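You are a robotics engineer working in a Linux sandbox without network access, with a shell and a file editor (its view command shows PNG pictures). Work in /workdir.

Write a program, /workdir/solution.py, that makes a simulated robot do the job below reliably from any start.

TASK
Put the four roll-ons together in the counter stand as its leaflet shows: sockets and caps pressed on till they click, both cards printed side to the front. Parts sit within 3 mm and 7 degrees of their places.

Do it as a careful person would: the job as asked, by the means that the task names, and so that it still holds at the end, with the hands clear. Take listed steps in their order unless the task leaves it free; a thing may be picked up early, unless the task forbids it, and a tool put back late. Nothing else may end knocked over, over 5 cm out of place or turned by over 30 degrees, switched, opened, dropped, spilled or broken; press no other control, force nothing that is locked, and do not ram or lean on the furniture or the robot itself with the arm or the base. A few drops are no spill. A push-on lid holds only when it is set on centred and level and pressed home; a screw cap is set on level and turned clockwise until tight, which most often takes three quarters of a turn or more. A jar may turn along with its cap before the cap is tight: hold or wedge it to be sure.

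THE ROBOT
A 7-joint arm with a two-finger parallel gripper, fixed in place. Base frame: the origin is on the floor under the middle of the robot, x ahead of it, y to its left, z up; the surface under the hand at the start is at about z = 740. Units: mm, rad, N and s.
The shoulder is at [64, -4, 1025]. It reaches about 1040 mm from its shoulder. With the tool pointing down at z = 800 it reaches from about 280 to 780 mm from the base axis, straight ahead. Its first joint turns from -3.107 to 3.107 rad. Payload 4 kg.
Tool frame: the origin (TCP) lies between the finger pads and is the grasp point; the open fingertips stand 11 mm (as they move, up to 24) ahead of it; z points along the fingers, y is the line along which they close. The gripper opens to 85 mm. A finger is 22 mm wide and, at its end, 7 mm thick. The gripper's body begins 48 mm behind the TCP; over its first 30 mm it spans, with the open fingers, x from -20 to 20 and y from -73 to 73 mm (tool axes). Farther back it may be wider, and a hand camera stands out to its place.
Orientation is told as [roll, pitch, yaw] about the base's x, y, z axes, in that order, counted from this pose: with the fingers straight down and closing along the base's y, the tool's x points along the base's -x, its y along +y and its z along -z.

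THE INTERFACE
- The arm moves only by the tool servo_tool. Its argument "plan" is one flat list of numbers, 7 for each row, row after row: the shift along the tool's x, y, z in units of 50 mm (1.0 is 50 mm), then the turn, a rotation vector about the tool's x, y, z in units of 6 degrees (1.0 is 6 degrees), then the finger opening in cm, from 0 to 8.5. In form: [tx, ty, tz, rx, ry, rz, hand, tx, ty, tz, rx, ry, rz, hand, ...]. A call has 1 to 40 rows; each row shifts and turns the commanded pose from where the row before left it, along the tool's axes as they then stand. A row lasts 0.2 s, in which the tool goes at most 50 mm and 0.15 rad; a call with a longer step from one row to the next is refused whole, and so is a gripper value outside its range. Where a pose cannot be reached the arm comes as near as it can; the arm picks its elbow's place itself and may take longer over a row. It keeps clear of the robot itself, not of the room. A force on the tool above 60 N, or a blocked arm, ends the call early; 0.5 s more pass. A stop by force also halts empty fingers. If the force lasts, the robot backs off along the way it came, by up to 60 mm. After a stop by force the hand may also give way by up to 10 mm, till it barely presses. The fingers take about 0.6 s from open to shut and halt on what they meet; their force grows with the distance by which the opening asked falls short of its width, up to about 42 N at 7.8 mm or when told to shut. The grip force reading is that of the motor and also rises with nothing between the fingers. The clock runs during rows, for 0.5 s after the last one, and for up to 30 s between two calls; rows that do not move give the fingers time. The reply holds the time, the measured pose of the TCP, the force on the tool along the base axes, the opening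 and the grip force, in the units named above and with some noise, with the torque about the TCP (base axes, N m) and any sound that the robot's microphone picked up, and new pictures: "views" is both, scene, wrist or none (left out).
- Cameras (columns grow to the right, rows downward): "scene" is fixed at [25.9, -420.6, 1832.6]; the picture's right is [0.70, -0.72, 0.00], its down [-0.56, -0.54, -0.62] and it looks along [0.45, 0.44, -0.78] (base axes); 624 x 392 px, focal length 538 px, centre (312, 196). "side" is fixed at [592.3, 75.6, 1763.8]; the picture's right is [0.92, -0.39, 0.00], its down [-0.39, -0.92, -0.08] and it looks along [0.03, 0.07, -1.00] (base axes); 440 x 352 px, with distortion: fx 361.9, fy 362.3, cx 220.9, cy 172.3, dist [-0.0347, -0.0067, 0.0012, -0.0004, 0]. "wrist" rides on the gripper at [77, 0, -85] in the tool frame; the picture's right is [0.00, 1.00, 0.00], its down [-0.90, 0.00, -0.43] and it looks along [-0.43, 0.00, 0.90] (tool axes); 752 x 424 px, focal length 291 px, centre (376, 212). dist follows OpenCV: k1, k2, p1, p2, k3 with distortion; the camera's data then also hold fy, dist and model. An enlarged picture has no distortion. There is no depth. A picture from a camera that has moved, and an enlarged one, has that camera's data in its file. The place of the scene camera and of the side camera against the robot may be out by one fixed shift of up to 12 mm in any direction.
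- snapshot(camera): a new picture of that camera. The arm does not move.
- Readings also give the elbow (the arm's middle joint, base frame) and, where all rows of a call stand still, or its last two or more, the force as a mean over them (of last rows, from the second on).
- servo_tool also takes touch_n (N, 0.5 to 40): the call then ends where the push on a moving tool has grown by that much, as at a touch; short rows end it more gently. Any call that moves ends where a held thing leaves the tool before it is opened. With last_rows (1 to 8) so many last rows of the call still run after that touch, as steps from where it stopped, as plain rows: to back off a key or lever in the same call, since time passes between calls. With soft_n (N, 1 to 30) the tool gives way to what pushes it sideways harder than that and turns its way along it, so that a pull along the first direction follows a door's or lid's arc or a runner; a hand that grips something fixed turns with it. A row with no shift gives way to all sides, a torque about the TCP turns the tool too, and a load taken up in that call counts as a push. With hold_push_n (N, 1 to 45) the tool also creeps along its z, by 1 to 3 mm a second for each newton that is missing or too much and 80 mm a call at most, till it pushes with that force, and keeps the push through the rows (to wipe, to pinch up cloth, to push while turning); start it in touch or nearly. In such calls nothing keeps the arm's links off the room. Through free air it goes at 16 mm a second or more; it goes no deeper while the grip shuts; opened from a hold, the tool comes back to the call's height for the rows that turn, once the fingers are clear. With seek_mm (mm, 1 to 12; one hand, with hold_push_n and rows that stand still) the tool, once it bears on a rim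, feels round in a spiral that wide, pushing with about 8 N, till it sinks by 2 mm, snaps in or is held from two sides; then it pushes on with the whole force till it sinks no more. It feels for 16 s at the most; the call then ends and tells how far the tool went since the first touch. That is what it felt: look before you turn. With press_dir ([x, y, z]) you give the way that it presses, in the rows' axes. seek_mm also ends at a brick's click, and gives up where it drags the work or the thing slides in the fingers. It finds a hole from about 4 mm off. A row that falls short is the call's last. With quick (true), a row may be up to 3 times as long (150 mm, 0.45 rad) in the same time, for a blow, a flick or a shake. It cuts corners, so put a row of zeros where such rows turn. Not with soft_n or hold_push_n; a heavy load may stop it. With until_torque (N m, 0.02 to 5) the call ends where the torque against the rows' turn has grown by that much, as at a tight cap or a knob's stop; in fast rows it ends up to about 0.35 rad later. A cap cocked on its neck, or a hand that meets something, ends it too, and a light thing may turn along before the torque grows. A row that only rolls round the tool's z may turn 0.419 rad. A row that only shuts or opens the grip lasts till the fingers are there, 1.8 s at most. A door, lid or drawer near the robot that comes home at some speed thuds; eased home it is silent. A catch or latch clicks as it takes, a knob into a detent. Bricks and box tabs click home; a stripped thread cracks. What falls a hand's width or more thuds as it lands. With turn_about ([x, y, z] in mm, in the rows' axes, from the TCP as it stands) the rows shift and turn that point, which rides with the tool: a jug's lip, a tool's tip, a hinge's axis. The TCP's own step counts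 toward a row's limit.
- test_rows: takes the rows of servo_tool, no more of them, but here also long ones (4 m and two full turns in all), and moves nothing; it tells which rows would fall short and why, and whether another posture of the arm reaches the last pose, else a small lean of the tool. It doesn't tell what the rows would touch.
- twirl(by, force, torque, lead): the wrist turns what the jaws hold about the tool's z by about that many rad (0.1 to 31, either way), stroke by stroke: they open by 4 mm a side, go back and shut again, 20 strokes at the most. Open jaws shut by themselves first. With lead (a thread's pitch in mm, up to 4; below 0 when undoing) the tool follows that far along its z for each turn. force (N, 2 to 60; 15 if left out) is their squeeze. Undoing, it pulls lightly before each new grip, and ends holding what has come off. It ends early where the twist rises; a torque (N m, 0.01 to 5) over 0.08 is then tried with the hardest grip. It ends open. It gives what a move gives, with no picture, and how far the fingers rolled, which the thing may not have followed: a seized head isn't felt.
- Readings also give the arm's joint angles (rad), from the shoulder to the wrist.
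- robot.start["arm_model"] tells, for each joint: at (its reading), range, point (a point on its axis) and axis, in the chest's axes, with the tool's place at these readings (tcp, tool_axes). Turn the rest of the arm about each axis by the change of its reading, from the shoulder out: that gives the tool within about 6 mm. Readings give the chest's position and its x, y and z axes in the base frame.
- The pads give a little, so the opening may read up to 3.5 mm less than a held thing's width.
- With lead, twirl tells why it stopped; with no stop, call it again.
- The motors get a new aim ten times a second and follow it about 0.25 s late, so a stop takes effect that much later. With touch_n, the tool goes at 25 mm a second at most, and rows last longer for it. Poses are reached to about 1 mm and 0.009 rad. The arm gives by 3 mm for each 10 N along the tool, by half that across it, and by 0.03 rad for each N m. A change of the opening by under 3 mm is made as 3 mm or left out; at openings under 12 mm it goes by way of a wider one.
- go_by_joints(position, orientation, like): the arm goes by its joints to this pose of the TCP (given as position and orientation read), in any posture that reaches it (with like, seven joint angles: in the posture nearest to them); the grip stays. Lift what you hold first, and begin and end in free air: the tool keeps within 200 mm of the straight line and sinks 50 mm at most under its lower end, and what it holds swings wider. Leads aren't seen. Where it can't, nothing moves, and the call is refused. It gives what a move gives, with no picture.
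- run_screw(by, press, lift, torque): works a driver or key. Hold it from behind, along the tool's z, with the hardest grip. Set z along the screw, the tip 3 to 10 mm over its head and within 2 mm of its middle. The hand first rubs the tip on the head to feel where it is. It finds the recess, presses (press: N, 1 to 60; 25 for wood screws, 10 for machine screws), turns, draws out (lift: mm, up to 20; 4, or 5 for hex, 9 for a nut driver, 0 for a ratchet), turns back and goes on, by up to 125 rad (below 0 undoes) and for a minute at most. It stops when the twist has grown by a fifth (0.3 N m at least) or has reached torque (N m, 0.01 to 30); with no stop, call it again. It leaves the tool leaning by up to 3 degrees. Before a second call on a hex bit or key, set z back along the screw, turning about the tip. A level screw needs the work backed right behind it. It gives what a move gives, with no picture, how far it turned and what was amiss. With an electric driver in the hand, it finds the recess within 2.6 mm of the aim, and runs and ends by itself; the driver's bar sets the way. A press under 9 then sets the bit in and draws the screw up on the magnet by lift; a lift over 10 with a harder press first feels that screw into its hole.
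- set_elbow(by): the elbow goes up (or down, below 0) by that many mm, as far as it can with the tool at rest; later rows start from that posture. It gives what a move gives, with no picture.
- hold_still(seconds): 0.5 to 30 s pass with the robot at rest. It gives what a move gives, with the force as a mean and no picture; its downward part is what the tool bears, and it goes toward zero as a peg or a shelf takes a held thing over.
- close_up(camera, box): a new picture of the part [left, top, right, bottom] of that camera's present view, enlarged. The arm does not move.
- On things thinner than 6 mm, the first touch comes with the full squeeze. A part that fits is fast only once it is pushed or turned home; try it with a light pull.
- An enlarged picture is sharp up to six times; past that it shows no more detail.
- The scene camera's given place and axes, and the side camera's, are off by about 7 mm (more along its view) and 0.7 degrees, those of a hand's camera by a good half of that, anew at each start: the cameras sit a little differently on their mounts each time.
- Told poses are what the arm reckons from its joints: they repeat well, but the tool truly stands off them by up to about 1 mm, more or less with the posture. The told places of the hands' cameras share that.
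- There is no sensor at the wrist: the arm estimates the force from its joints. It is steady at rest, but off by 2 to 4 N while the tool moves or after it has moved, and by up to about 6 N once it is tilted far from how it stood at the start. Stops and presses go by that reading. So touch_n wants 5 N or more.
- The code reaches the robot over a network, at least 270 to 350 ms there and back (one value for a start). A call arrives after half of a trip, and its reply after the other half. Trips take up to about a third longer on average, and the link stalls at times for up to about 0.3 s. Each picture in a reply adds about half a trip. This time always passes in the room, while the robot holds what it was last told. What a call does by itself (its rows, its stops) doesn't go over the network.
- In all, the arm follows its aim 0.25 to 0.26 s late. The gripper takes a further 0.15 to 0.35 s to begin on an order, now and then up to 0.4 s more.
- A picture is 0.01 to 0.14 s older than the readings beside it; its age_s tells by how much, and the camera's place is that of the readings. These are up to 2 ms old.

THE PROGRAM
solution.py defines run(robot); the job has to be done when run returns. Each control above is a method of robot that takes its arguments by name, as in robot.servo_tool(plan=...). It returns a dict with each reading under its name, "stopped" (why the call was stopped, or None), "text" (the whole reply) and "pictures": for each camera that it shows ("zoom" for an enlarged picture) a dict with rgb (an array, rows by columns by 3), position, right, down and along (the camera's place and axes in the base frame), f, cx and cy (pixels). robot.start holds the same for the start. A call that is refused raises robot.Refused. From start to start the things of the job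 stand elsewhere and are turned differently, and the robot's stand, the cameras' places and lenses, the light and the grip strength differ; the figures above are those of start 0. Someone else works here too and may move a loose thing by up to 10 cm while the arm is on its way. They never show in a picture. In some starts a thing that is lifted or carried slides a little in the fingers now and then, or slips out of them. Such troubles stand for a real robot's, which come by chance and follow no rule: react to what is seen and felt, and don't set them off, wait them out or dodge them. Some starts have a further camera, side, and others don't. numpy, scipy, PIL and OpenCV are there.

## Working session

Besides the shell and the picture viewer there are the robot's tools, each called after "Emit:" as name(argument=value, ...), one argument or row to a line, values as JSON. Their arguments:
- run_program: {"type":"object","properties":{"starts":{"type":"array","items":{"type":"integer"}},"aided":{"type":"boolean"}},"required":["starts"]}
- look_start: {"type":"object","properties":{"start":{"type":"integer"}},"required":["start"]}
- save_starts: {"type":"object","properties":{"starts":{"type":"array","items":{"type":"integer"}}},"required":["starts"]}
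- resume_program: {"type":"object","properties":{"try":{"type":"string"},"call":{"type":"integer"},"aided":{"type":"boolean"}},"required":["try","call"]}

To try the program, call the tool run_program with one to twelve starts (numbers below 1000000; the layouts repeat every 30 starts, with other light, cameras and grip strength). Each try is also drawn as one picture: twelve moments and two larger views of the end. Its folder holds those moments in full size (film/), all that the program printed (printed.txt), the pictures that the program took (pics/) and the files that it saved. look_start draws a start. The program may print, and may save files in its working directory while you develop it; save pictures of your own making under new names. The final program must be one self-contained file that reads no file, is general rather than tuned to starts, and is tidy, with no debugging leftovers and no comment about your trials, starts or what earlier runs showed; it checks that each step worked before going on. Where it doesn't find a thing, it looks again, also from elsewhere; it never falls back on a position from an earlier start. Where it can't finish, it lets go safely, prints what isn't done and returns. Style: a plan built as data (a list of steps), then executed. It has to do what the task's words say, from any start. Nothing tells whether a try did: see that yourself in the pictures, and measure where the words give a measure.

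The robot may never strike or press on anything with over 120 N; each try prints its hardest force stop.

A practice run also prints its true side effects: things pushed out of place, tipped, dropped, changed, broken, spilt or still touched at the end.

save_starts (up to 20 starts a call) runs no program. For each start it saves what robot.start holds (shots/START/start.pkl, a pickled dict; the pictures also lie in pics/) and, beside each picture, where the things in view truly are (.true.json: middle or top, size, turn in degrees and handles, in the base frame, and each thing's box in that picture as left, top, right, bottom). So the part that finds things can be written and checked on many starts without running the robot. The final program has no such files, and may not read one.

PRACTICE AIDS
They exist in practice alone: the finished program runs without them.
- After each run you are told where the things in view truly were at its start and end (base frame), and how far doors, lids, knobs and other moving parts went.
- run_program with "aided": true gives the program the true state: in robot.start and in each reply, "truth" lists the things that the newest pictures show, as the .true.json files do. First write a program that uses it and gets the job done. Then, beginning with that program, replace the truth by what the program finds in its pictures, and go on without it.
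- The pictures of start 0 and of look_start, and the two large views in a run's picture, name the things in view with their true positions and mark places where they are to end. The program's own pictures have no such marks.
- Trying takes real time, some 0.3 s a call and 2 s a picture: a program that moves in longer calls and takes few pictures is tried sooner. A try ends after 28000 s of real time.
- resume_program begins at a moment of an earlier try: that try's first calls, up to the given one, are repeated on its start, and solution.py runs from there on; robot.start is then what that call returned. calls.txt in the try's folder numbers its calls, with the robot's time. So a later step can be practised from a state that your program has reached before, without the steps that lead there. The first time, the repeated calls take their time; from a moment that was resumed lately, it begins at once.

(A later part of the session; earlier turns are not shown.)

```bash
cd /workdir/dev/src; cat 50_detect.py 60_arm.py
```

```text
# ---------------------------------------------------------------- finding things on the table

CELL = 4.0
GRID = np.stack(np.meshgrid(np.arange(120, 1120, CELL), np.arange(-720, 720, CELL), [0.0], indexing='ij'), -1)[:, :, 0]


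def evidence(views, paint, z):
    """For each cell of the grid at height z, the share of the views in which it has the paint."""
    painted = seen = 0
    for view in views:
        pixels = view.project(GRID + z * Z)
        painted, seen = painted + read(view.paints[paint], pixels), seen + read(view.free, pixels)
    return painted / np.maximum(seen, 1.3)


@lru_cache(None)
def stencil(outline, turned, angle):
    """Weights that reward paint within an outline and penalise paint just outside it."""
    size = int((length(np.array(outline)) + 24) / CELL)
    offsets = CELL * np.moveaxis(np.mgrid[-size:size + 1, -size:size + 1, :1], 0, -1)[:, :, 0]
    local = np.abs(apply(frame(turn=-angle * Z), offsets))[..., :2]
    outside = length(local) - outline[0] if turned else (local - outline).max(-1)
    inner, outer = outside < 0, (outside > 8) & (outside < 20)
    return (inner / inner.sum() - outer / outer.sum()).astype(np.float32)


def candidates(shape, views, level):
    """The likeliest places of a shape by its paint, as (score, pose)."""
    paint = evidence(views, shape.paint, level + shape.level)
    angles = [0.0] if shape.turned else np.radians(np.arange(0, 180, 4))
    scores = np.array([cv2.filter2D(paint, -1, stencil(shape.outline, shape.turned, a)) for a in angles])
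    best, found = scores.max(0), []
    while best.max() > 0.2 and len(found) < 2 * shape.count + 2:
        cell = np.unravel_index(best.argmax(), best.shape)
        found.append((best[cell], frame(GRID[cell] + level * Z, angles[scores[:, cell[0], cell[1]].argmax()] * Z)))
        best[length(GRID - GRID[cell]) < max(24, shape.outline[0] / 2)] = 0
    return found


class Thing:
    def __init__(self, shape, pose):
        self.shape, self.pose = shape, pose

    @property
    def solids(self):
        return [(solid, self.pose) for solid in self.shape.solids]

    @property
    def middle(self):
        return apply(self.pose, self.shape.height / 2 * Z)

    @property
    def size(self):
        return length(np.array([*self.shape.outline, self.shape.height / 2]))

    def distance(self, points):
        local = apply(inverse(self.pose), points)
        return np.min([solid.distance(local) for solid in self.shape.solids], axis=0)


def rack(card):
    """What hides the foot of a card that stands in its rack."""
    return [(Box((-300, 300), (-10, 10), (-8, 23)), card)]


def identify(shape, place, views, blockers):
    """The best fit of a shape near a place that its paint suggests."""
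    if isinstance(shape, Card):
        starts = [place @ frame((x, 0, 8)) for x in (0, -shape.half / 3, shape.half / 3)]
        starts = [fit(shape, s, views, (20, 20, 0, 0.03, 0, 0.3), shape.half / np.array([3, 4.5, 7, 11]), rack(s)).pose
                  for s in starts]
        fits = [fit(shape, s, views, (5, 5, 0, 0.03, 0, 0.1), (5, 3, 1.5), blockers + rack(s)) for s in starts]
    else:
        starts = [place, place @ frame(turn=np.pi * Z)] if shape is STAND else [place]
        spread = (10, 10, 5 * (shape is BALL), 0, 0, 0.2 * (not shape.turned))
        fits = [fit(shape, s, views, spread, (8, 5, 3, 1.5), blockers) for s in starts]
    return max(fits, key=lambda f: f.share)


class Bench:
    """What is known of the table: the parts, and how high anything else may stand."""

    def __init__(self):
        self.level, self.loose, self.built = 740.0, [], {}
        self.cells = GRID[::2, ::2]
        self.clutter = np.full(self.cells.shape[:2], np.inf)

    def things(self, *without):
        return [t for t in self.loose + list(self.built.values()) if t not in without]

    def blockers(self, *without):
        return [solid for thing in self.things(*without) for solid in thing.solids]

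    def carve(self, view):
        """Wherever the table shows, nothing stands in the line of sight."""
        table = cv2.erode(cv2.medianBlur(view.paints['table'], 3), np.ones((5, 5)))
        for z in np.arange(0, min(320, view.pose[2, 3] - self.level - 50), 10):
            free = read(table, view.project(self.cells + (self.level + z) * Z)) > 0.5
            self.clutter[free] = np.minimum(self.clutter[free], z)
        for thing in self.things():
            self.clutter[thing.distance(self.cells + thing.pose[2, 3] * Z + 10 * Z) < 12] = 0

    def search(self, shapes, views):
        """Replaces what is known of these loose parts by what the views show."""
        self.loose = [t for t in self.loose if t.shape not in shapes]
        found = []
        for shape in shapes:
            for score, place in candidates(shape, views, self.level):
                best = identify(shape, place, views, self.blockers())
                if best.share > 0.45 and best.seen > 40:
                    found.append((score * best.share, Thing(shape, best.pose)))
        for _, thing in sorted(found, key=lambda f: -f[0]):
            known = self.things()
            if (sum(t.shape is thing.shape for t in known) < thing.shape.count
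                    and all(t.distance(thing.middle * [1, 1, 0] + (self.level + 12) * Z) > 5 for t in known)):
                self.loose.append(thing)

    def risk(self, poses, points, without=()):
        """For each pose, how badly the points carried by it crowd what is on the table."""
        points = np.array([apply(pose, points) for pose in poses])
        risk = 1000.0 * (points[..., 2].min(1) < self.level + 1)
        for thing in self.things(*without):
            near = length(points - thing.middle) < thing.size + 25
            gaps = np.full(near.shape, np.inf)
            gaps[near] = thing.distance(points[near])
            risk += (np.maximum(14 - gaps.min(1), 0) / 4) ** 2 + 1000 * (gaps.min(1) < 1)
        cell = np.round((points[..., :2] - self.cells[0, 0, :2]) / (2 * CELL)).astype(int)
        i, j = np.moveaxis(np.clip(cell, 0, np.array(self.clutter.shape) - 1), -1, 0)
        for size, above, weight in ((1, 0, 1.0), (3, 5, 0.2), (5, 15, 0.05)):
            heights = ndimage.maximum_filter(self.clutter, size)[i, j]
            risk += weight * np.sum((heights > 0) & (points[..., 2] < self.level + heights + above), axis=1)
        return risk
# ---------------------------------------------------------------- the arm

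SHOULDER = np.array([60.0, 0, 1025])
UPPER_ARM, FOREARM, HAND = 420.8, 314.4, 309.5
DOWN = frame(turn=np.pi * Y)


def tool_frame(position, spin, lean=(0, 0)):
    """The tool spun about the vertical, then leant so that the fingers point along lean."""
    return frame(position, (lean[1], -lean[0], 0)) @ frame(turn=spin * Z) @ DOWN


def bearing(point):
    return np.arctan2(point[1] - SHOULDER[1], point[0] - SHOULDER[0])


def attitude(T, roll=0.0):
    """Position, spin and lean of a tool frame, with the spin nearest to that roll of the wrist."""
    lean = np.arccos(np.clip(-T[2, 2], -1, 1)) * unit(T[:2, 2])
    spin = heading(frame(turn=(-lean[1], lean[0], 0)) @ T @ DOWN)
    near = bearing(T[:3, 3]) + roll - np.pi
    return np.array([*T[:3, 3], near + wrap(spin - near), *lean])


def reachable(T, margin=1.0):
    """Whether the arm, elbow up, has this pose within its joints' ranges, with a margin."""
    wrist = T[:3, 3] - HAND * T[:3, 2] - SHOULDER
    span = length(wrist)
    if not 243 + 22 * margin < span < 734 - 10 * margin:
        return False
    slope = np.arcsin(wrist[2] / span) - np.arccos((FOREARM ** 2 + span ** 2 - UPPER_ARM ** 2) / (2 * FOREARM * span))
    x, y, z = (np.cos(slope) * unit(wrist * [1, 1, 0]) + np.sin(slope) * Z) @ T[:3, :3]
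    spin = attitude(T)[3] - bearing(T[:3, 3]) + np.pi
    return 0.15 * margin < np.arccos(z) < 2.04 - 0.1 * margin and max(abs(np.arctan2(y, x)), abs(spin)) < 3.1 - 0.3 * margin


def between(start, goals, step, roll=0.0):
    """Tool frames through the goals, at most step mm and 0.13 rad apart."""
    start, poses = attitude(start, roll), []
    for end in map(attitude, goals):
        count = int(np.ceil(max(length((end - start)[:3]) / step, length((end - start)[3:]) / 0.13, 1e-6)))
        poses += [tool_frame(at[:3], at[3], at[4:]) for at in np.linspace(start, end, count + 1)[1:]]
        start = end
    return poses


class Arm:
    """Moves the tool between frames and keeps the newest readings.

    Rows count from the commanded pose, which is never told: aim is the estimate of it.
    """

    def __init__(self, robot):
        self.robot, self.camera, self.heard = robot, Camera(), []
        self.take(robot.start)
        self.aim, self.opening = self.pose, min(85.0, self.width)

    def take(self, reply):
        turn = Rotation.from_euler('xyz', reply['orientation']).as_matrix()
        self.pose = frame(reply['position'], turn) @ DOWN
        self.width, self.roll = reply['width'], reply['joint angles'][6]
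        self.heard += [reply['heard']] if reply.get('heard') else []
        self.stopped = reply['stopped']

    def send(self, poses, rest, **options):
        """Runs through the poses and rests; tells whether the tool stands at the last one."""
        poses = [self.aim] + poses
        poses += poses[-1:] * rest
        for first in range(0, len(poses) - 1, 40):
            rows = [inverse(a) @ b for a, b in zip(poses[first:first + 40], poses[first + 1:])]
            plan = [[*row[:3, 3] / 50, *turn_of(row) / np.radians(6), self.opening / 10] for row in rows]
            self.take(self.robot.servo_tool(plan=np.ravel(plan).tolist(), **options))
            error = inverse(poses[first + len(rows)]) @ self.pose
            if self.stopped or length(error[:3, 3]) > 10:
                break
        error = inverse(poses[-1]) @ self.pose
        turned, there = length(turn_of(error)) < 0.02, length(error[:3, 3]) < 2
        if turned and there and not self.stopped:
            self.aim = poses[-1] @ frame(0.25 * error[:3, 3], 0.25 * turn_of(error))
            return True
        self.aim = frame(self.pose[:3, 3], (poses[-1] if turned else self.pose)[:3, :3])
        return False

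    def move(self, *goals, step=40, rest=2, **options):
        """Goes through the goals; tells whether it got there without a stop."""
        if self.send(between(self.aim, goals, step, self.roll), rest, **options):
            return True
        return not self.stopped and self.send(between(self.aim, goals[-1:], step, self.roll), rest, **options)

    def open_to(self, opening):
        self.opening, aim = float(np.clip(opening, 0, 85)), self.aim
        self.send([], 1)
        self.aim = aim

    def raise_elbow(self):
        self.take(self.robot.set_elbow(by=400))
        self.aim = self.pose

    def clicked(self):
        return any(word in sound for sound in self.heard for word in ('snap', 'click'))

    def push(self, force, **options):
        """Presses straight down, whichever way the tool leans."""
        self.send([], 4, hold_push_n=force, press_dir=(-self.aim[2, :3]).tolist(), **options)

    def view(self, around=None, radius=0):
        """A picture from the hand; with a point, an enlarged one of what lies within radius of it."""
        if around is None:
            return View(self.robot.snapshot(camera='wrist')['pictures']['wrist'], self.camera, self.width)
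        x, y, z = apply(inverse(self.pose @ CAMERA_IN_TOOL @ self.camera.mount), around)
        size = np.array([752, 424])
        half = size / 2 * np.clip(291 * radius / max(z, 1) / 212, 1 / 6, 1)
        middle = np.clip(size / 2 + 291 * np.array([x, y]) / max(z, 1), half, size - half)
        box = np.round([*middle - half, *middle + half]).astype(int).tolist()
        return View(self.robot.close_up(camera='wrist', box=box)['pictures']['zoom'], self.camera, self.width)
```

```bash
cd /workdir/dev/src; cat 70_job.py; cat ../e7.py
```

```text
# ---------------------------------------------------------------- the plan

# width: between the pads; pinch: height of the grip; lowest: height of the fingertips;
# depth: how far it goes into its seat; slack: how far above home it may come to rest;
# press: the forces tried in turn until it clicks; lean: its tilt to the front as it goes in.
Handling = namedtuple('Handling', 'width pinch lowest depth slack press lean', defaults=((), 0.0))
HANDLING = {
    PLATE: Handling(width=16, pinch=11, lowest=3.5, depth=12, slack=3),
    BOTTLE: Handling(width=37, pinch=38, lowest=22, depth=16, slack=3),
    SOCKET: Handling(width=30.5, pinch=14, lowest=7, depth=8, slack=3, press=(28, 34, 40)),
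    BALL: Handling(width=25, pinch=12.5, lowest=6.5, depth=14, slack=11),
    CAP: Handling(width=36.5, pinch=24, lowest=9, depth=28, slack=3.5, press=(20, 28, 36)),
    HEADER: Handling(width=3, pinch=113, lowest=99, depth=16, slack=3),
    TICKET: Handling(width=3, pinch=35, lowest=30, depth=10, slack=3, lean=0.17),
}

# The part goes to the place 'at' in the frame of the part named by 'on'.
Step = namedtuple('Step', 'name shape on at')


def make_plan():
    """The leaflet's steps in their order; each row is filled from its middle outward."""
    wells = (1, 2, 0, 3)
    plan = [Step('plate', PLATE, 'stand', (0, 0, STAND.deck))]
    plan += [Step(f'bottle {n + 1}', BOTTLE, 'plate', (PLATE.wells[n], 0, 0)) for n in wells]
    plan += [Step(f'socket {n + 1}', SOCKET, f'bottle {n + 1}', (0, 0, 56)) for n in wells]
    plan += [Step(f'ball {n + 1}', BALL, f'socket {n + 1}', (0, 0, 6.5)) for n in wells]
    plan += [Step(f'cap {n + 1}', CAP, f'socket {n + 1}', (0, 0, -4)) for n in wells]
    plan += [Step('header card', HEADER, 'stand', (0, 45, STAND.deck))]
    plan += [Step('ticket', TICKET, 'stand', (0, -46, STAND.deck))]
    return plan


# ---------------------------------------------------------------- choosing grips and routes

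class Trouble(Exception):
    """A step did not go as planned."""


def turns(shape):
    """The turns about its own z that leave a part looking the same."""
    return np.radians(np.arange(0, 360, 15) if shape.turned else (0, 180) if shape is PLATE else (0,))


def grips(shape):
    """The ways to hold a part, as (the tool's pose in the part's frame, its pitch)."""
    how = HANDLING[shape]
    spins = turns(shape) + np.pi / 2 * (shape is PLATE) if not isinstance(shape, Card) else (0, np.pi)
    steepest = 15 if shape is PLATE else 60
    for spin, pitch in itertools.product(spins, np.radians(np.arange(-steepest, steepest + 1, 15))):
        aside = 7 * np.sin(pitch)
        inside = (how.pinch - how.lowest - (11 - abs(aside)) * abs(np.sin(pitch))) / np.cos(pitch)
        if inside > 2:
            grip = (tool_frame(how.pinch * Z, spin) @ frame(turn=pitch * Y)
                    @ frame((aside, 0, inside - fingertip(how.width))))
            if Thing(shape, np.eye(4)).distance(apply(grip, HAND_BODY)).min() > 5:
                yield grip, pitch


def raised(pose, by):
    return shifted(pose, by * Z)


def clearing(shape):
    """How far above its grip the hand waits before it takes a part."""
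    return max(shape.height - HANDLING[shape].lowest + 12, 32)


def routes(start, goal, middle):
    """Ways from start to goal: higher or lower, and more or less drawn toward the table's middle."""
    for rise, pull in itertools.product((0, 25, 50, 90, 140, 200), (0, 60, 130)):
        z = max(start[2, 3], goal[2, 3]) + rise
        ends = [raised(pose, z - pose[2, 3]) for pose in (start, goal)]
        inner = [shifted(pose, pull * unit((middle - pose[:3, 3]) * [1, 1, 0])) for pose in ends]
        yield [pose for pose in (ends[0], *inner, ends[1]) if reachable(pose)] + [goal], rise / 50 + pull / 100


# ---------------------------------------------------------------- doing the job

class Job:
    def __init__(self, robot):
        self.arm, self.bench = Arm(robot), Bench()
        self.middle = np.array([480.0, 40, 0])
        self.held = self.grip = None

    # -------- getting about

    def travel(self, goal):
        """Takes the hand, with what it holds, to the goal by the safest short route."""
        arm, points = self.arm, hand_points(round(self.arm.opening))
        if self.held:
            points = np.vstack([points] + [apply(inverse(self.grip), s.surface(10)) for s in self.held.shape.solids])
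        best = None
        for route, effort in routes(arm.aim, goal, self.middle):
            if best is None or effort < best[0]:
                poses = between(arm.aim, route, 30, arm.roll)
                cost = effort + self.bench.risk(poses, points).sum() + 50 * sum(not reachable(p, 0.5) for p in poses)
                best = (cost, route) if best is None or cost < best[0] else best
        note('travel', round(best[0], 1), len(best[1]), goal[:3, 3], np.degrees(attitude(goal)[3:]))
        if not arm.move(*best[1], step=30 if self.held else 45):
            raise Trouble(f'the hand did not get where it was sent ({arm.stopped})')

    def look(self):
        view = self.arm.view()
        self.bench.carve(view)
        return view

    def look_from(self, poses):
        """A picture from each of the poses that the hand can safely take."""
        views = []
        for pose in poses:
            if reachable(pose) and self.bench.risk([pose], hand_points(85))[0] < 5:
                self.travel(pose)
                views.append(self.look())
        return views

    # -------- finding things

    def first_look(self):
        """Learns the table's colour and width from high over its middle."""
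        arm = self.arm
        arm.raise_elbow()
        arm.open_to(85)
        arm.move(tool_frame((520, 40, 1070), -np.pi, (0.44, 0)))
        view = arm.view()
        arm.camera.table_colour = table_colour(view.rgb)
        self.bench.carve(view)
        bare = self.bench.cells[self.bench.clutter == 0]
        self.sides = np.clip(np.percentile(bare[:, 1], (0.5, 99.5)) + (160, -160), -300, 400)
        self.middle[1] = self.sides.mean()
        return view

    def survey(self, turn=0):
        """Pictures of the whole table; each turn takes them from other places."""
        shift, z = 50 * direction(2.4 * turn) * (turn > 0), 1050 - 30 * (turn % 3)
        ys = np.linspace(self.sides[0], self.sides[1] - abs(shift[1]), 3)
        spots = [(400, y, z) for y in ys] + [(660 - abs(shift[0]), y, z) for y in ys[::-1]]
        views = []
        for spot in spots:
            self.arm.move(raised(self.arm.aim, max(0, z - self.arm.aim[2, 3])), tool_frame(spot + shift, -np.pi, (0.44, 0)))
            views.append(self.look())
        return views

    def prepare(self):
        """Finds the stand, calibrates the camera on it and finds the parts."""
        arm, bench = self.arm, self.bench
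        views = [self.first_look()] + self.survey()
        bench.search([STAND], views)
        if not bench.loose:
            raise Trouble('no stand in sight')
        stand = bench.built['stand'] = bench.loose.pop()
        close = []
        for offset, spin, lean in (((0, 0, 160), -0.5, 0), ((-50, 0, 130), -1, 0.7), ((0, 0, 160), -1.5, 0)):
            self.travel(tool_frame(stand.pose[:3, 3] + offset, spin * np.pi, (lean, 0)))
            close += [arm.view(), arm.view(stand.middle, 110)]
        stand.pose, counts = calibrate(arm.camera, stand.pose, close[::2] + close[1::2] + views)
        bench.level = stand.pose[2, 3]
        bench.clutter[:] = np.inf
        bench.search(list(HANDLING), views + close[::2])
        for view in views + close[::2]:
            bench.carve(view)
        note('found', [(t.shape.name, t.pose[:2, 3].round().tolist()) for t in bench.things()])

    def check_stand(self):
        """Follows the stand, and all that is built on it, to where the hand's camera sees it."""
        bench, stand = self.bench, self.bench.built['stand']
        held = [(s, self.arm.pose @ inverse(self.grip)) for s in self.held.shape.solids] if self.held else []
        found = fit(STAND, stand.pose, [self.arm.view()], (2, 2, 0, 0, 0, 0.01), (4, 2, 1, 0.6), bench.blockers(stand) + held)
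        note('stand', round(found.share, 2), found.seen, (inverse(stand.pose) @ found.pose)[:2, 3])
        if found.share < 0.35:
            raise Trouble('the stand is not where it was')
        move = found.pose @ inverse(stand.pose)
        for thing in bench.built.values():
            thing.pose = move @ thing.pose

    def check_grip(self):
        """Measures how the held part sits in the fingers."""
        arm, shape = self.arm, self.held.shape
        if abs(arm.width - HANDLING[shape].width) > min(4, HANDLING[shape].width / 2):
            raise Trouble(f'the {shape.name} is not in the fingers')
        self.held.pose = arm.pose @ inverse(self.grip)
        view = arm.view(self.held.middle, self.held.size + 10)
        found = fit(shape, view.tool @ inverse(self.grip), [view], (3, 1, 3, 0.01, 0.06, 0.01), (5, 3, 1.5, 0.8, 0.5),
                    about=view.tool @ frame(15 * Z))
        change = inverse(view.tool) @ found.pose @ self.grip
        note('grip', round(found.share, 2), found.seen, change[:3, 3], np.degrees(turn_of(change)))
        if found.share > 0.45:
            self.grip = inverse(found.pose) @ view.tool

    # -------- taking a part

    def seat_of(self, step, turn):
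        return self.bench.built[step.on].pose @ frame(step.at, turn * Z)

    def entry(self, step, turn, gap):
        """The part's pose on its way in, gap mm from home."""
        how = HANDLING[step.shape]
        return self.seat_of(step, turn) @ frame(how.depth * Z / 2, how.lean * X) @ frame((gap - how.depth / 2) * Z)

    def choose(self, step):
        """The part, the grip on it and its turn in the seat that leave the hand most room."""
        bench, shape, how = self.bench, step.shape, HANDLING[step.shape]
        options = []
        for thing, (grip, pitch) in itertools.product([t for t in bench.loose if t.shape is shape], list(grips(shape))):
            pose = thing.pose @ grip
            if reachable(pose) and reachable(raised(pose, clearing(shape))):
                options.append((thing, grip, pitch))
        if not options:
            raise Trouble(f'no {shape.name} within reach')
        placings, best = {}, None
        for thing, grip, pitch in options:
            cost = (pitch / 0.26) ** 2
            if best is None or cost < best[0]:
                if pitch not in placings or not shape.turned:
                    placings[pitch] = self.placings(step, grip)
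                cost += bench.risk([thing.pose @ grip], hand_points(round(how.width + 16)), [thing])[0]
                for risk, pose in placings[pitch]:
                    total = cost + risk + 0.3 * abs(attitude(pose)[3] - attitude(thing.pose @ grip)[3])
                    if best is None or total < best[0]:
                        turn = heading(inverse(self.entry(step, 0, 0)) @ pose @ inverse(grip))
                        best = (total, thing, grip, turn)
        if best is None or best[0] > 1000:
            raise Trouble(f'no room to handle a {shape.name}')
        note('choose', round(best[0], 1), best[1].pose[:3, 3], np.degrees(attitude(best[1].pose @ best[2])[3:]))
        return best[1:]

    def placings(self, step, grip):
        """The tool's poses at which a part so held can be set in, with their risks."""
        how = HANDLING[step.shape]
        poses = [self.entry(step, turn, 0) @ grip for turn in turns(step.shape)
                 if all(reachable(self.entry(step, turn, gap) @ grip) for gap in (0, how.depth + 20))]
        under = [t for t in self.bench.built.values() if t.shape.turned and length((t.pose - self.seat_of(step, 0))[:2, 3]) < 9]
        return list(zip(self.bench.risk(poses, hand_points(round(how.width + 10)), under), poses)) if poses else []

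    def take(self, thing, grip):
        """Looks at the part from just above, grips it and lifts it."""
        arm, shape, how = self.arm, thing.shape, HANDLING[thing.shape]
        arm.open_to(how.width + (28 if shape is PLATE else 16))
        self.travel(raised(thing.pose @ grip, clearing(shape)))
        views = [self.look(), arm.view(thing.middle, thing.size + 10)]
        card = isinstance(shape, Card)
        spread = (6, 6, 4 * (shape is BALL), 0.05 * card, 0, 0.05 * (not shape.turned))
        found = fit(shape, thing.pose, views, spread, blockers=self.bench.blockers(thing) + rack(thing.pose) * card)
        note('found', round(found.share, 2), found.seen, (inverse(thing.pose) @ found.pose)[:3, 3])
        if found.share < 0.55:
            raise Trouble(f'the {shape.name} is not where it was')
        thing.pose = found.pose
        above = raised(thing.pose @ grip, clearing(shape))
        arm.move(raised(above, -7), thing.pose @ grip, step=5, touch_n=8)
        if length((arm.pose - thing.pose @ grip)[:3, 3]) > 2.5:
            arm.move(above)
            raise Trouble(f'the fingers met something beside the {shape.name}')
        arm.open_to(0)
        self.bench.loose.remove(thing)
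        self.held, self.grip = thing, inverse(thing.pose) @ arm.pose
        if not arm.move(above, step=10):
            raise Trouble(f'the {shape.name} did not come up ({arm.stopped})')
        self.check_grip()

    # -------- setting a part in

    def gap(self, step, turn):
        return (inverse(self.entry(step, turn, 0)) @ self.arm.pose @ inverse(self.grip))[2, 3]

    def insert(self, step, turn):
        """Lowers the held part into its seat, trying a little aside where it meets an edge."""
        arm, how = self.arm, HANDLING[step.shape]
        self.travel(self.entry(step, turn, how.depth + 20) @ self.grip)
        self.check_stand()
        for aside in [0 * X, 0 * X] + list(1.6 * direction(np.radians([0, 180, 90, 270, 45, 225, 135, 315]))):
            self.check_grip()
            way = [self.entry(step, turn, gap) @ frame(aside) @ self.grip for gap in (how.depth + 5, -4)]
            arm.move(way[0], step=10)
            arm.move(way[1], step=3, touch_n=6)
            note('gap', round(self.gap(step, turn), 1), (inverse(self.entry(step, turn, 0)) @ arm.pose @ inverse(self.grip))[:2, 3])
            if self.gap(step, turn) < how.slack:
                return
            arm.move(way[0], step=10)
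        raise Trouble(f'the {step.shape.name} does not go in')

    def press(self, step):
        """Presses the held part home; tells whether it clicked."""
        for force in HANDLING[step.shape].press:
            if not self.arm.clicked():
                self.arm.push(force)
                note('press', force, self.arm.heard, round(self.gap(step, 0), 1))
        return self.arm.clicked()

    def release(self, step, turn):
        arm, how = self.arm, HANDLING[step.shape]
        away = self.entry(step, turn, 0)[:3, 2] * clearing(step.shape)
        arm.open_to(how.width + (20 if step.shape is PLATE else 10))
        self.held = None
        arm.move(shifted(arm.aim, away), step=10)

    def check_seated(self, step, turn):
        """Measures the part in its seat and enters it as built."""
        shape, seat = step.shape, self.seat_of(step, turn)
        thing = Thing(shape, seat)
        view = self.arm.view(thing.middle, thing.size + 10)
        card = isinstance(shape, Card)
        starts = [seat @ frame(turn=a * X) for a in ((0, 5 / shape.height, -5 / shape.height) if card else (0,))]
        spread = (1.5, 0.5 if card else 1.5, 1.5, 0.1 * card, 0, 0.01 * (not shape.turned))
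        blockers = [s for t in self.bench.things() if t.distance(thing.middle) > 4 for s in t.solids]
        found = max((fit(shape, s, [view], spread, (3, 1.5, 0.8, 0.5), blockers) for s in starts), key=lambda f: f.share)
        off = inverse(seat) @ found.pose
        note('seated', round(found.share, 2), found.seen, off[:3, 3], np.degrees(turn_of(off)))
        if found.share < 0.4 or length(off[:3, 3]) > 3.5:
            raise Trouble(f'the {shape.name} is not in its seat')
        thing.pose = found.pose if card else shifted(seat, seat[:3, :2] @ off[:2, 3])
        self.bench.built[step.name] = thing

    def straighten(self, step):
        """Nudges a card that leans in its slot until it stands free on its foot."""
        arm, shape, how = self.arm, step.shape, HANDLING[step.shape]
        for _ in range(4):
            seat = self.seat_of(step, 0)
            top = apply(inverse(seat) @ self.bench.built[step.name].pose, shape.height * Z)[1]
            note('top', round(top, 1))
            if abs(top) < 2:
                return
            arm.open_to(16)
            attitude_now = inverse(self.entry(step, 0, 0)) @ arm.aim
            tips = frame(turn=2.2 * how.lean * X) @ frame(turn=attitude_now[:3, :3]) @ frame(-fingertip(16) * Z)
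            over, start, end = (seat @ frame((0, y, shape.height + z)) @ tips for y, z in
                                ((top, 8), (top, -4), (-np.sign(top) * (8 * np.cos(2.2 * how.lean) - 1.4), -4)))
            arm.move(over, step=10)
            arm.move(start, end, step=1.5, touch_n=6)
            arm.move(seat @ frame((0, 0, shape.height - 4)) @ tips, step=2)
            arm.move(seat @ frame((0, 0, shape.height + 6)) @ tips, step=5)
            arm.move(self.entry(step, 0, clearing(shape)) @ self.grip, step=10)
            del self.bench.built[step.name]
            self.check_seated(step, 0)
        raise Trouble(f'the {shape.name} leans')

    def mount(self, step):
        thing, grip, turn = self.choose(step)
        self.take(thing, grip)
        self.arm.heard.clear()
        self.insert(step, turn)
        clicked = self.press(step)
        self.release(step, turn)
        self.check_seated(step, turn)
        if isinstance(step.shape, Card):
            self.straighten(step)


def run(robot):
    job = Job(robot)
    job.prepare()
    for step in make_plan():
        note('====', step.name)
        job.mount(step)
    job.arm.move(raised(job.arm.aim, 100))
def note(*a): print(*a)
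def run(robot):
    robot=Tap(robot); arm=Arm(robot); st=restore(arm); st=st@frame((0.3,0.3,0))
    def tr(w): print([(t['centre'],t['tilt']) for t in robot.truth if t['name'].split()[-1]==w])
    def corral(shape,seat,lean,y=0,z=-4,w=6):
        return seat@frame((0,y,shape.height+z),lean*X)@tool_frame((0,0,0),-np.pi)@frame(-fingertip(w)*Z)
    def measure(shape,seat):
        v=arm.view(apply(seat,shape.height*.6*Z),shape.half+20)
        f=max((fit(shape,seat@frame(turn=a/shape.height*X),[v],(1.5,.5,1.5,.1,0,.01),(3,1.5,.8,.5)) for a in (0,5,-5)),key=lambda f:f.share)
        show('%s %.2f'%(shape.name,f.share),inverse(seat)@f.pose); tr(shape.name.split()[-1]); return apply(inverse(seat)@f.pose,shape.height*Z)[1]
    try:
        arm.opening=0
        arm.open_to(6); arm.send([],2)
        for shape,seat,lean in ((TICKET,st@frame((0,-46,16)),.23),(HEADER,st@frame((0,45,16)),0)):
            for k in range(3):
                if k or shape is HEADER:
                    arm.move(raised(arm.aim,60)); arm.open_to(16); arm.move(corral(shape,seat,lean*1.4,0,60),corral(shape,seat,lean*1.4,0,20)); top=measure(shape,seat)
                    arm.move(corral(shape,seat,lean*1.4,top,-4),step=5); arm.open_to(6)
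                    arm.move(corral(shape,seat,lean*1.4,-5 if k==1 or lean else 5,-4),step=1.5)
                arm.move(corral(shape,seat,lean),step=1,rest=5)
                arm.move(corral(shape,seat,lean,0,3),step=1,rest=0)
                arm.move(corral(shape,seat,lean,0,20),step=10,rest=4); measure(shape,seat)
    finally: robot.save()
```

View /workdir/start0/pics/000_scene.png

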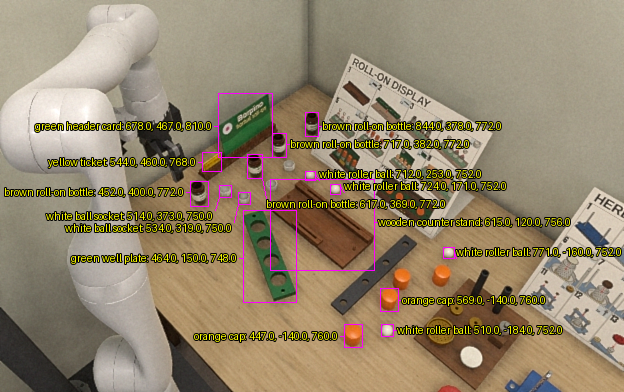

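```bash
cd /workdir; ls runs/014_start0 runs/015_start0 | head -50; cat runs/014_start0/notes.txt | cut -c1-200 | head -230
```

```text
runs/014_start0:
calls.pkl
calls.txt
film
film.png
notes.txt
pics
printed.txt
solution.py

runs/015_start0:
calls.txt
film
film.png
log.pkl
pics
printed.txt
solution.py
  16 travel 1.5 5 [614.1 123.8 900. ] [-90.   0.  -0.]
  19 travel 42.1 5 [564.1 123.8 870. ] [-180.    40.1   -0. ]
  22 travel 22.2 5 [614.1 123.8 900. ] [-270.   -0.    0.]
  25 found [('ball', [711.0, 252.0]), ('cap', [447.0, -140.0]), ('ball', [770.0, -159.0]), ('cap', [568.0, -140.0]), ('ball', [510.0, -184.0]), ('ball', [723.0, 171.0]), ('cap', [701.0, -187.0]), ('ca
  25 ==== plate
  25 choose 6.5 [463.2 149.7 739.5] [-204.5   -0.     0. ]
  26 travel 0.0 5 [463.2 149.7 799.5] [-204.5   -0.     0. ]
  29 found 0.97 780 [ 0.1 -0.3  0. ]
  33 grip 0.78 336 [ 0.1 -0.3  0.2] [-0.  -0.3  0. ]
  33 travel 0.0 5 [614.  120.  815.7] [-179.8    0.    -0. ]
  35 stand 0.79 229 [-0.   0.4]
  36 grip 0.78 336 [-0.1 -0.1  0. ] [-0.1 -0.  -0.1]
  38 gap -0.3 [-0.1 -0.1]
  41 seated 0.81 383 [ 0.  -0.2 -0.3] [0.  0.  0.2]
  41 ==== bottle 2
  41 choose 2.7 [451.2 400.3 739.5] [-195.   -0.    0.]
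  42 travel 0.0 5 [451.2 400.3 838.6] [-195.   -0.    0.]
  45 found 0.83 362 [ 0.9 -0.6  0. ]
  49 grip 0.95 183 [ 0.1  0.4 -0. ] [-0.1 -0.2 -0. ]
  49 travel 0.0 5 [614.4  93.  836.3] [-195.    0.   -0.]
  51 stand 0.93 241 [ 0.  -0.4]
  52 grip 0.9 183 [-0.  0.  0.] [-0.1  0.  -0. ]
  54 gap 0.1 [0.2 0.2]
  57 seated 0.9 184 [0.6 0.  0. ] [ 0.  0. -0.]
  57 ==== bottle 3
  57 choose 5.1 [616.3 368.6 739.5] [-150.    13.     7.5]
  58 travel 0.6 5 [615.8 368.3 840.7] [-150.    13.     7.5]
  61 found 0.67 220 [ 0.3 -0.5  0. ]
  65 grip 0.75 157 [-0.   0.6  0.2] [ 0.  -0.1 -0. ]
  65 travel 0.3 5 [614.  147.3 839.8] [-240.1    7.4  -13.1]
  67 stand 1.0 175 [0. 0.]
  68 grip 0.77 158 [-0.1  0.   0.1] [0.1 0.  0. ]
  70 gap -0.5 [0.2 0.1]
  73 seated 0.9 105 [-0.4  0.5 -0.7] [0. 0. 0.]
  73 ==== bottle 1
  73 choose 4.4 [716.1 381.6 739.5] [-300.     7.5   13. ]
  74 travel 0.0 5 [715.8 381.1 840.7] [-300.     7.5   13. ]
  77 found 0.88 402 [ 0.7 -0.8  0. ]
  81 grip 0.92 207 [0.2 0.6 0.4] [0.  0.1 0. ]
  81 travel 1.0 5 [614.2  38.8 839.6] [-299.7    7.6   13. ]
  83 stand 0.87 180 [-0.4  0.2]
  84 grip 0.95 203 [ 0.1  0.  -0.1] [-0. -0.  0.]
  86 gap -0.0 [-0.7  0.2]
  89 seated 0.92 201 [-0.6  0.4  0.1] [ 0.  0. -0.]
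  89 ==== bottle 4
  89 choose 31.8 [843.3 377.3 739.5] [ 0. 45.  0.]
  90 travel 23.5 5 [842.2 377.3 839.6] [ 0. 45.  0.]
  94 found 0.85 428 [-0.9 -0.8  0. ]
  98 grip 0.87 210 [-0.   0.3  1.2] [ 0. -0. -0.]
  98 travel 4.8 5 [613.9 203.9 838.9] [-75.1  11.7 -43.2]
 100 stand 0.51 189 [-0.2 -0.1]
 101 grip 0.85 210 [-0.1  0.   0.1] [ 0.   0.2 -0. ]
 103 gap -0.1 [-0.4  0.4]
 106 seated 0.91 213 [-1.1  0.7 -0.8] [0. 0. 0.]
 106 ==== socket 2
 106 choose 0.0 [613.  298.4 739.5] [-135.   -0.   -0.]
 107 travel 0.1 5 [613.  298.4 802.2] [-135.   -0.   -0.]
 110 found 0.96 358 [0.4 0.4 0. ]
 114 grip 0.73 159 [-0.5 -0.1  0.5] [-0.  -0.3  0. ]
 114 travel 0.0 5 [615.5  93.8 871.1] [-135.3    0.     0. ]
 116 stand 0.99 187 [-0.  0.]
 117 grip 0.6 159 [ 0.1  0.  -0.2] [0.1 0.1 0. ]
 119 gap 0.9 [-0.3 -0.3]
 120 press 28 ['snap'] -0.5
 124 seated 0.97 178 [ 0.2 -0.2 -0.2] [0. 0. 0.]
 124 ==== socket 3
 124 choose 0.0 [694.7 317.5 739.5] [-135.   -0.   -0.]
 125 travel 0.5 3 [694.7 317.5 802.2] [-135.   -0.   -0.]
 128 found 0.96 356 [0.7 0.  0. ]
 132 grip 0.67 159 [-0.5  0.1  0.7] [-0.  -0.3 -0. ]
 132 travel 0.6 4 [615.4 148.4 870.8] [-135.1    0.     0. ]
 134 stand 0.89 261 [ 0. -0.]
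 135 grip 0.61 159 [ 0.2  0.  -0.3] [0.  0.1 0. ]
 137 gap 1.0 [ 0.1 -0.1]
 138 press 28 ['snap'] -0.1
 142 seated 0.97 178 [ 0.7 -0.4  0.1] [ 0.  0. -0.]
 142 ==== socket 1
 142 choose 0.0 [513.2 372.  739.5] [-285.    0.    0.]
 143 travel 0.0 5 [513.2 372.  802.2] [-285.    0.    0.]
 146 found 0.84 356 [0.3 0.2 0. ]
 150 grip 0.62 159 [-0.2  0.1  0.5] [-0.1 -0.2 -0. ]
 150 travel 0.5 5 [613.9  39.6 871.2] [-285.1   -0.    -0. ]
 152 stand 0.98 200 [ 0.7 -0.2]
 153 grip 0.62 160 [ 0.1  0.  -0.1] [0.  0.1 0. ]
 155 gap 0.7 [0.4 0.2]
 156 press 28 ['snap'] -0.7
 160 seated 0.81 178 [ 2.5  0.6 -0.2] [0. 0. 0.]
 160 ==== socket 4
 160 choose 0.0 [533.2 318.6 739.5] [-225.   -0.    0.]
 161 travel 0.0 5 [533.2 318.6 802.2] [-225.   -0.    0.]
 164 found 0.91 356 [0.5 0.1 0. ]
 168 grip 0.57 159 [-0.3  0.3  0.6] [-0.1 -0.4  0. ]
 168 travel 0.0 5 [614.5 202.1 870.8] [-225.    0.   -0.]
 170 stand 0.97 159 [-0.3  0.3]
 171 grip 0.53 159 [ 0.  -0.  -0.1] [-0.1  0.1 -0. ]
 173 gap 0.8 [0.1 0.1]
 174 press 28 ['snap'] -0.8
 178 seated 0.84 178 [ 1.   0.3 -0.3] [0. 0. 0.]
 178 ==== ball 2
 178 choose 0.0 [ 509.7 -183.6  739.7] [-270.    0.    0.]
 179 travel 0.0 5 [ 509.7 -183.6  802.3] [-270.    0.    0.]
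 182 found 1.0 156 [-0.   0.1 -0.4]
 186 grip 0.68 69 [ 0.1 -0.4  0.1] [0. 0. 0.]
 186 travel 0.0 5 [615.5  92.9 882.8] [-269.9   -0.    -0. ]
 188 stand 0.95 173 [0.5 0.1]
 189 grip 0.57 68 [ 0.  -0.1 -0.1] [0. 0. 0.]
 191 gap 6.0 [0.6 0.3]
 194 seated 0.6 78 [-0.4  1.  -0.5] [0. 0. 0.]
 194 ==== ball 3
 194 choose 1.2 [722.8 171.  740.1] [-45.   10.6 -10.6]
 195 travel 1.0 5 [720.3 173.5 804.7] [-45.   10.6 -10.6]
 198 found 1.0 156 [ 0.1 -0.1 -0.7]
 202 grip 0.21 68 [-0.   0.9 -3.3] [-0.   0.2  0. ]
 202 travel 0.2 5 [613.8 148.5 885. ] [-44.8  10.5 -10.5]
 204 stand 0.99 171 [-0.8 -0.6]
 205 grip 0.71 68 [-0.1  0.   0.4] [-0. -0.  0.]
 207 gap 4.9 [0.1 0.4]
 210 seated 0.58 78 [ 0.4  0.5 -0.8] [0. 0. 0.]
 210 ==== ball 1
 210 choose 1.2 [710.6 252.2 739.8] [-15.   14.5  -3.9]
 211 travel 0.0 5 [707.2 253.1 804.5] [-15.   14.5  -3.9]
 214 found 1.0 156 [ 0.2 -0.  -0.4]
 218 grip 0.39 70 [-0.1  0.1  0.5] [-0. -0.  0.]
 218 travel 0.5 5 [613.2  42.5 884.8] [-45.1  10.5 -10.6]
 220 stand 1.0 114 [ 0.1 -0.1]
 221 grip 0.6 68 [ 0.6 -0.2 -0.1] [ 0.   0.1 -0. ]
 223 gap 5.7 [-0.5  0.2]
 226 seated 0.56 78 [ 0.2 -0.6 -0.7] [0. 0. 0.]
 226 ==== ball 4
 226 choose 1.2 [ 770.1 -159.1  739.8] [-345.    14.5    3.9]
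 227 travel 0.2 5 [ 766.7 -160.   804.4] [-345.    14.5    3.9]
 231 found 1.0 156 [ 0.6 -0.9 -1. ]
 235 grip 0.81 68 [ 0.8 -0.8 -0.8] [ 0.   0.2 -0. ]
 235 travel 0.5 5 [613.8 201.1 884.6] [-314.8   10.6   10.6]
 237 stand 1.0 107 [0.4 0.6]
 238 grip 0.76 68 [-0.1  0.   0.2] [-0. -0.  0.]
 240 gap 6.2 [ 1.  -0.4]
 243 seated 0.6 78 [ 0.1 -0.1 -0.9] [ 0.  0. -0.]
 243 ==== cap 2
 243 choose 0.0 [ 446.9 -140.2  739.5] [-120.   -0.   -0.]
 244 travel 0.0 5 [ 446.9 -140.2  814.2] [-120.   -0.   -0.]
 247 found 0.99 291 [0.1 1.3 0. ]
 251 grip 0.69 148 [-1.  -0.3  0.9] [-0.2 -0.3 -0. ]
 251 travel 0.1 5 [615.7  93.2 888.8] [-120.2    0.     0. ]
 253 stand 0.96 200 [-0.7  0.2]
 254 grip 0.7 148 [ 0.  0. -0.] [-0.1 -0.  -0. ]
 256 gap 0.1 [-0.2  0.4]
 257 press 20 ['snap'] -1.3
 261 seated 0.89 146 [ 1.3  1.  -0.1] [0. 0. 0.]
 261 ==== cap 3
 261 choose 0.3 [ 567.9 -140.1  739.5] [-135.   -0.   -0.]
 262 travel 0.0 5 [ 567.9 -140.1  814.2] [-135.   -0.   -0.]
 265 found 0.99 294 [0.6 0.7 0. ]
 269 grip 0.74 148 [-1.   0.5  1.2] [ 0.2 -0.3  0. ]
 269 travel 0.5 5 [615.7 148.1 889.6] [-105.    0.    0.]
 271 stand 0.98 166 [-0.1  0. ]
 272 grip 0.67 147 [ 0.  0. -0.] [-0.1 -0.  -0. ]
 274 gap -0.1 [-0.6  0.5]
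 275 press 20 ['snap'] -1.2
 279 seated 0.95 146 [1.1 0.6 0.3] [0. 0. 0.]
 279 ==== cap 1
 279 choose 0.0 [ 627.9 -127.5  739.5] [-105.   -0.   -0.]
 280 travel 0.0 5 [ 627.9 -127.5  814.2] [-105.   -0.   -0.]
 283 found 0.98 291 [0.7 0.8 0. ]
 287 grip 0.68 148 [-0.8 -0.3  1.3] [ 0.4 -0.1  0. ]
 287 travel 0.1 5 [616.8  41.3 888.9] [-104.9    0.     0. ]
 289 stand 0.98 165 [-0.1 -0.2]
 290 grip 0.69 148 [-0.  0. -0.] [-0.1 -0.  -0. ]
 292 gap 0.0 [-0.9 -0.4]
 293 press 20 ['snap'] -1.3
 297 seated 0.93 146 [-0.2  0.1  0.1] [0. 0. 0.]
 297 ==== cap 4
 297 choose 1.0 [ 701.4 -187.1  739.5] [-90.  -0. -15.]
 298 travel 0.0 5 [ 701.4 -186.3  816.2] [-90.  -0. -15.]
 301 found 0.85 298 [0.2 1.1 0. ]
 305 grip 0.66 151 [-1.3  0.1  2.3] [ 0.  -0.5 -0. ]
 305 travel 0.5 5 [615.6 206.  890.9] [-89.9   0.3 -14.3]
 307 stand 0.9 166 [ 0.6 -0. ]
 308 grip 0.58 151 [ 0. -0. -0.] [ 0.2 -0.  -0. ]
 310 gap -0.0 [ 1.  -0.4]
 311 press 20 ['snap'] -1.7
 315 seated 0.85 149 [ 0.2  1.1 -0.3] [0. 0. 0.]
 315 ==== header card
 315 choose 170.2 [677.1 464.4 747.6] [-176.9   45.1    0.2]
 316 travel 433.8 5 [672.9 468.7 909.5] [-176.9   45.1    0.2]
 319 found 1.0 168 [-0.9 -0.6  0. ]
 323 grip 1.0 93 [1.7 0.3 1.2] [ 0.1 -1.5 -0.1]
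 323 travel 977.8 5 [659.6 126.1 916.3] [-270.    -0.2  -46.6]
 325 stand 0.93 90 [-0.1  0.4]
 326 grip 0.99 93 [ 0.4 -0.2 -0.4] [-0.1 -0.2 -0. ]
 328 gap 1.7 [-0.7 -0.6]
 331 seated 0.95 88 [-0.6 -1.3 -0.6] [ 0.7  0.  -0.1]
 331 top -2.9
 338 seated 0.91 88 [-0.2 -0.6 -0.6] [-2.3  0.   0.1]
 338 top 4.4
 345 seated 0.92 88 [-0.5 -0.4 -0.5] [1.5 0.  0.1]
 345 top -3.6
 352 seated 0.95 88 [-0.1 -0.6 -0.7] [-3.4  0.   0.1]
 352 top 6.9
 359 seated 0.9 88 [-0.4 -0.2 -0.4] [2.5 0.  0.2]
 359 Traceback (most recent call last):
  File "solution.py", line 1188, in run
    try: _run(tap)
         ~~~~^^^^^
  File "solution.py", line 1164, in run
    job.mount(step)
    ~~~~~~~~~^^^^^^
  File "solution.py", line 1156, in mount
    self.straighten(step)
    ~~~~~~~~~~~~~~~^^^^^^
  File "solution.py", line 1145, in straighten
    raise Trouble(f'the {shape.name} leans')
<run_path>.Trouble: the header card leans

 359 end, real 612 cpu 30
```

```bash
cd /workdir; grep -v "^[0-9]* servo" runs/015_start0/printed.txt | cut -c1-220; ls runs/015_start0/pics; tail -12 runs/014_start0/printed.txt | cut -c1-400; cat mont.py; cat dev/core.py
```

```text
   ticket 0.79 [-1.03  1.01  1.5 ] [ 1.29 -0.   -0.  ]
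[([569.0, 121.0, 776.0], 0)]
   ticket 0.83 [-0.65  1.41  1.38] [ 2.01  0.   -0.03]
[([569.0, 121.0, 776.0], 0)]
   ticket 0.86 [0.3  0.26 0.37] [8.77 0.   0.35]
[([567.0, 121.0, 776.0], 10)]
   ticket 0.96 [-2.18  1.05  1.52] [ 9.77  0.01 -0.12]
[([567.0, 121.0, 776.0], 10)]
   ticket 0.97 [-0.31  0.56  1.1 ] [ 9.03  0.   -0.02]
[([567.0, 121.0, 776.0], 10)]
   header card 0.91 [-1.16 -0.17 -0.91] [-1.51  0.    0.03]
[([662.0, 121.0, 818.0], 1)]
   header card 0.99 [0.86 0.65 0.52] [0.07 0.   0.03]
[([660.0, 121.0, 818.0], 0)]
   header card 0.91 [0.75 2.15 0.61] [0.81 0.   0.01]
[([660.0, 121.0, 818.0], 0)]
   header card 0.97 [-0.92 -0.11 -0.89] [-3.78  0.    0.09]
[([664.0, 121.0, 818.0], 4)]
   header card 0.94 [-0.99 -0.15 -0.6 ] [-3.79  0.    0.02]
[([664.0, 121.0, 818.0], 4)]
   header card 0.91 [0.58 0.13 0.44] [ 0.12 -0.    0.07]
[([660.0, 121.0, 818.0], 0)]
228_zoom.json
228_zoom.png
232_zoom.json
232_zoom.png
240_zoom.json
240_zoom.png
244_zoom.json
244_zoom.png
252_zoom.json
252_zoom.png
256_zoom.json
256_zoom.png
264_zoom.json
264_zoom.png
268_zoom.json
268_zoom.png
275_zoom.json
275_zoom.png
280_zoom.json
280_zoom.png
287_zoom.json
287_zoom.png
EXC Trouble('the header card leans')
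import sys, cv2, numpy as np
def mont(files, out, cols=2, scale=1.0, label=True):
    ims=[cv2.imread(f) if isinstance(f,str) else f for f in files]
    ims=[cv2.resize(i,None,fx=scale,fy=scale,interpolation=cv2.INTER_CUBIC if scale>1 else cv2.INTER_AREA) for i in ims]
    h=max(i.shape[0] for i in ims); w=max(i.shape[1] for i in ims)
    rows=(len(ims)+cols-1)//cols
    M=np.zeros((rows*h,cols*w,3),np.uint8)
    for k,i in enumerate(ims):
        if label and isinstance(files[k],str):
            i=i.copy(); cv2.putText(i,'/'.join(files[k].split('/')[-3::2])[:-4],(3,12),0,0.4,(0,255,255),1)
        M[k//cols*h:k//cols*h+i.shape[0],k%cols*w:k%cols*w+i.shape[1]]=i
    cv2.imwrite(out,M)
if __name__=='__main__':
    mont(sys.argv[4:],sys.argv[1],int(sys.argv[2]),float(sys.argv[3]))
import glob as _g, pickle, sys
for _f in sorted(_g.glob('/workdir/dev/src/*.py')): exec(compile(open(_f).read(),_f,'exec'))
sys.path.insert(0,'/workdir')
from mont import mont
np.set_printoptions(suppress=True,precision=3,linewidth=170)
def load(run,cam=None):
    cam=cam or Camera(); out={}; w=85
    for i,(tag,r,p,R) in enumerate(pickle.load(open(f'/workdir/runs/{run}/log.pkl','rb'))):
        w=r.get('width',w)
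        for k,c in r.get('pictures',{}).items():
            if k=='wrist' or (k=='zoom' and tag!='zoom_scene'): out[i]=View(c,cam,w); out[i].tag=tag
    return out,cam
def draw(view,items,reach=None,s=1):
    im=cv2.resize(np.ascontiguousarray(view.rgb[...,::-1]),None,fx=s,fy=s,interpolation=cv2.INTER_CUBIC)
    for shape,pose in items:
        sg=Sighting(view,view.pose,shape,pose,[] if isinstance(shape,Pads) else view.hand); m=match_edges(sg,reach or 1)
        at=view.project(apply(pose,m.points))
        for a,t,w in zip(at,m.targets,m.weight):
            a=((a+.5)*s-.5)*16; t=((t+.5)*s-.5)*16
            if reach and w>0: cv2.line(im,tuple(a.astype(int)),tuple(t.astype(int)),(255,255,0),1,cv2.LINE_AA,4)
            cv2.circle(im,tuple(a.astype(int)),12,(255,0,255) if w>0 else (0,0,255),-1,cv2.LINE_AA,4)
    return im
```

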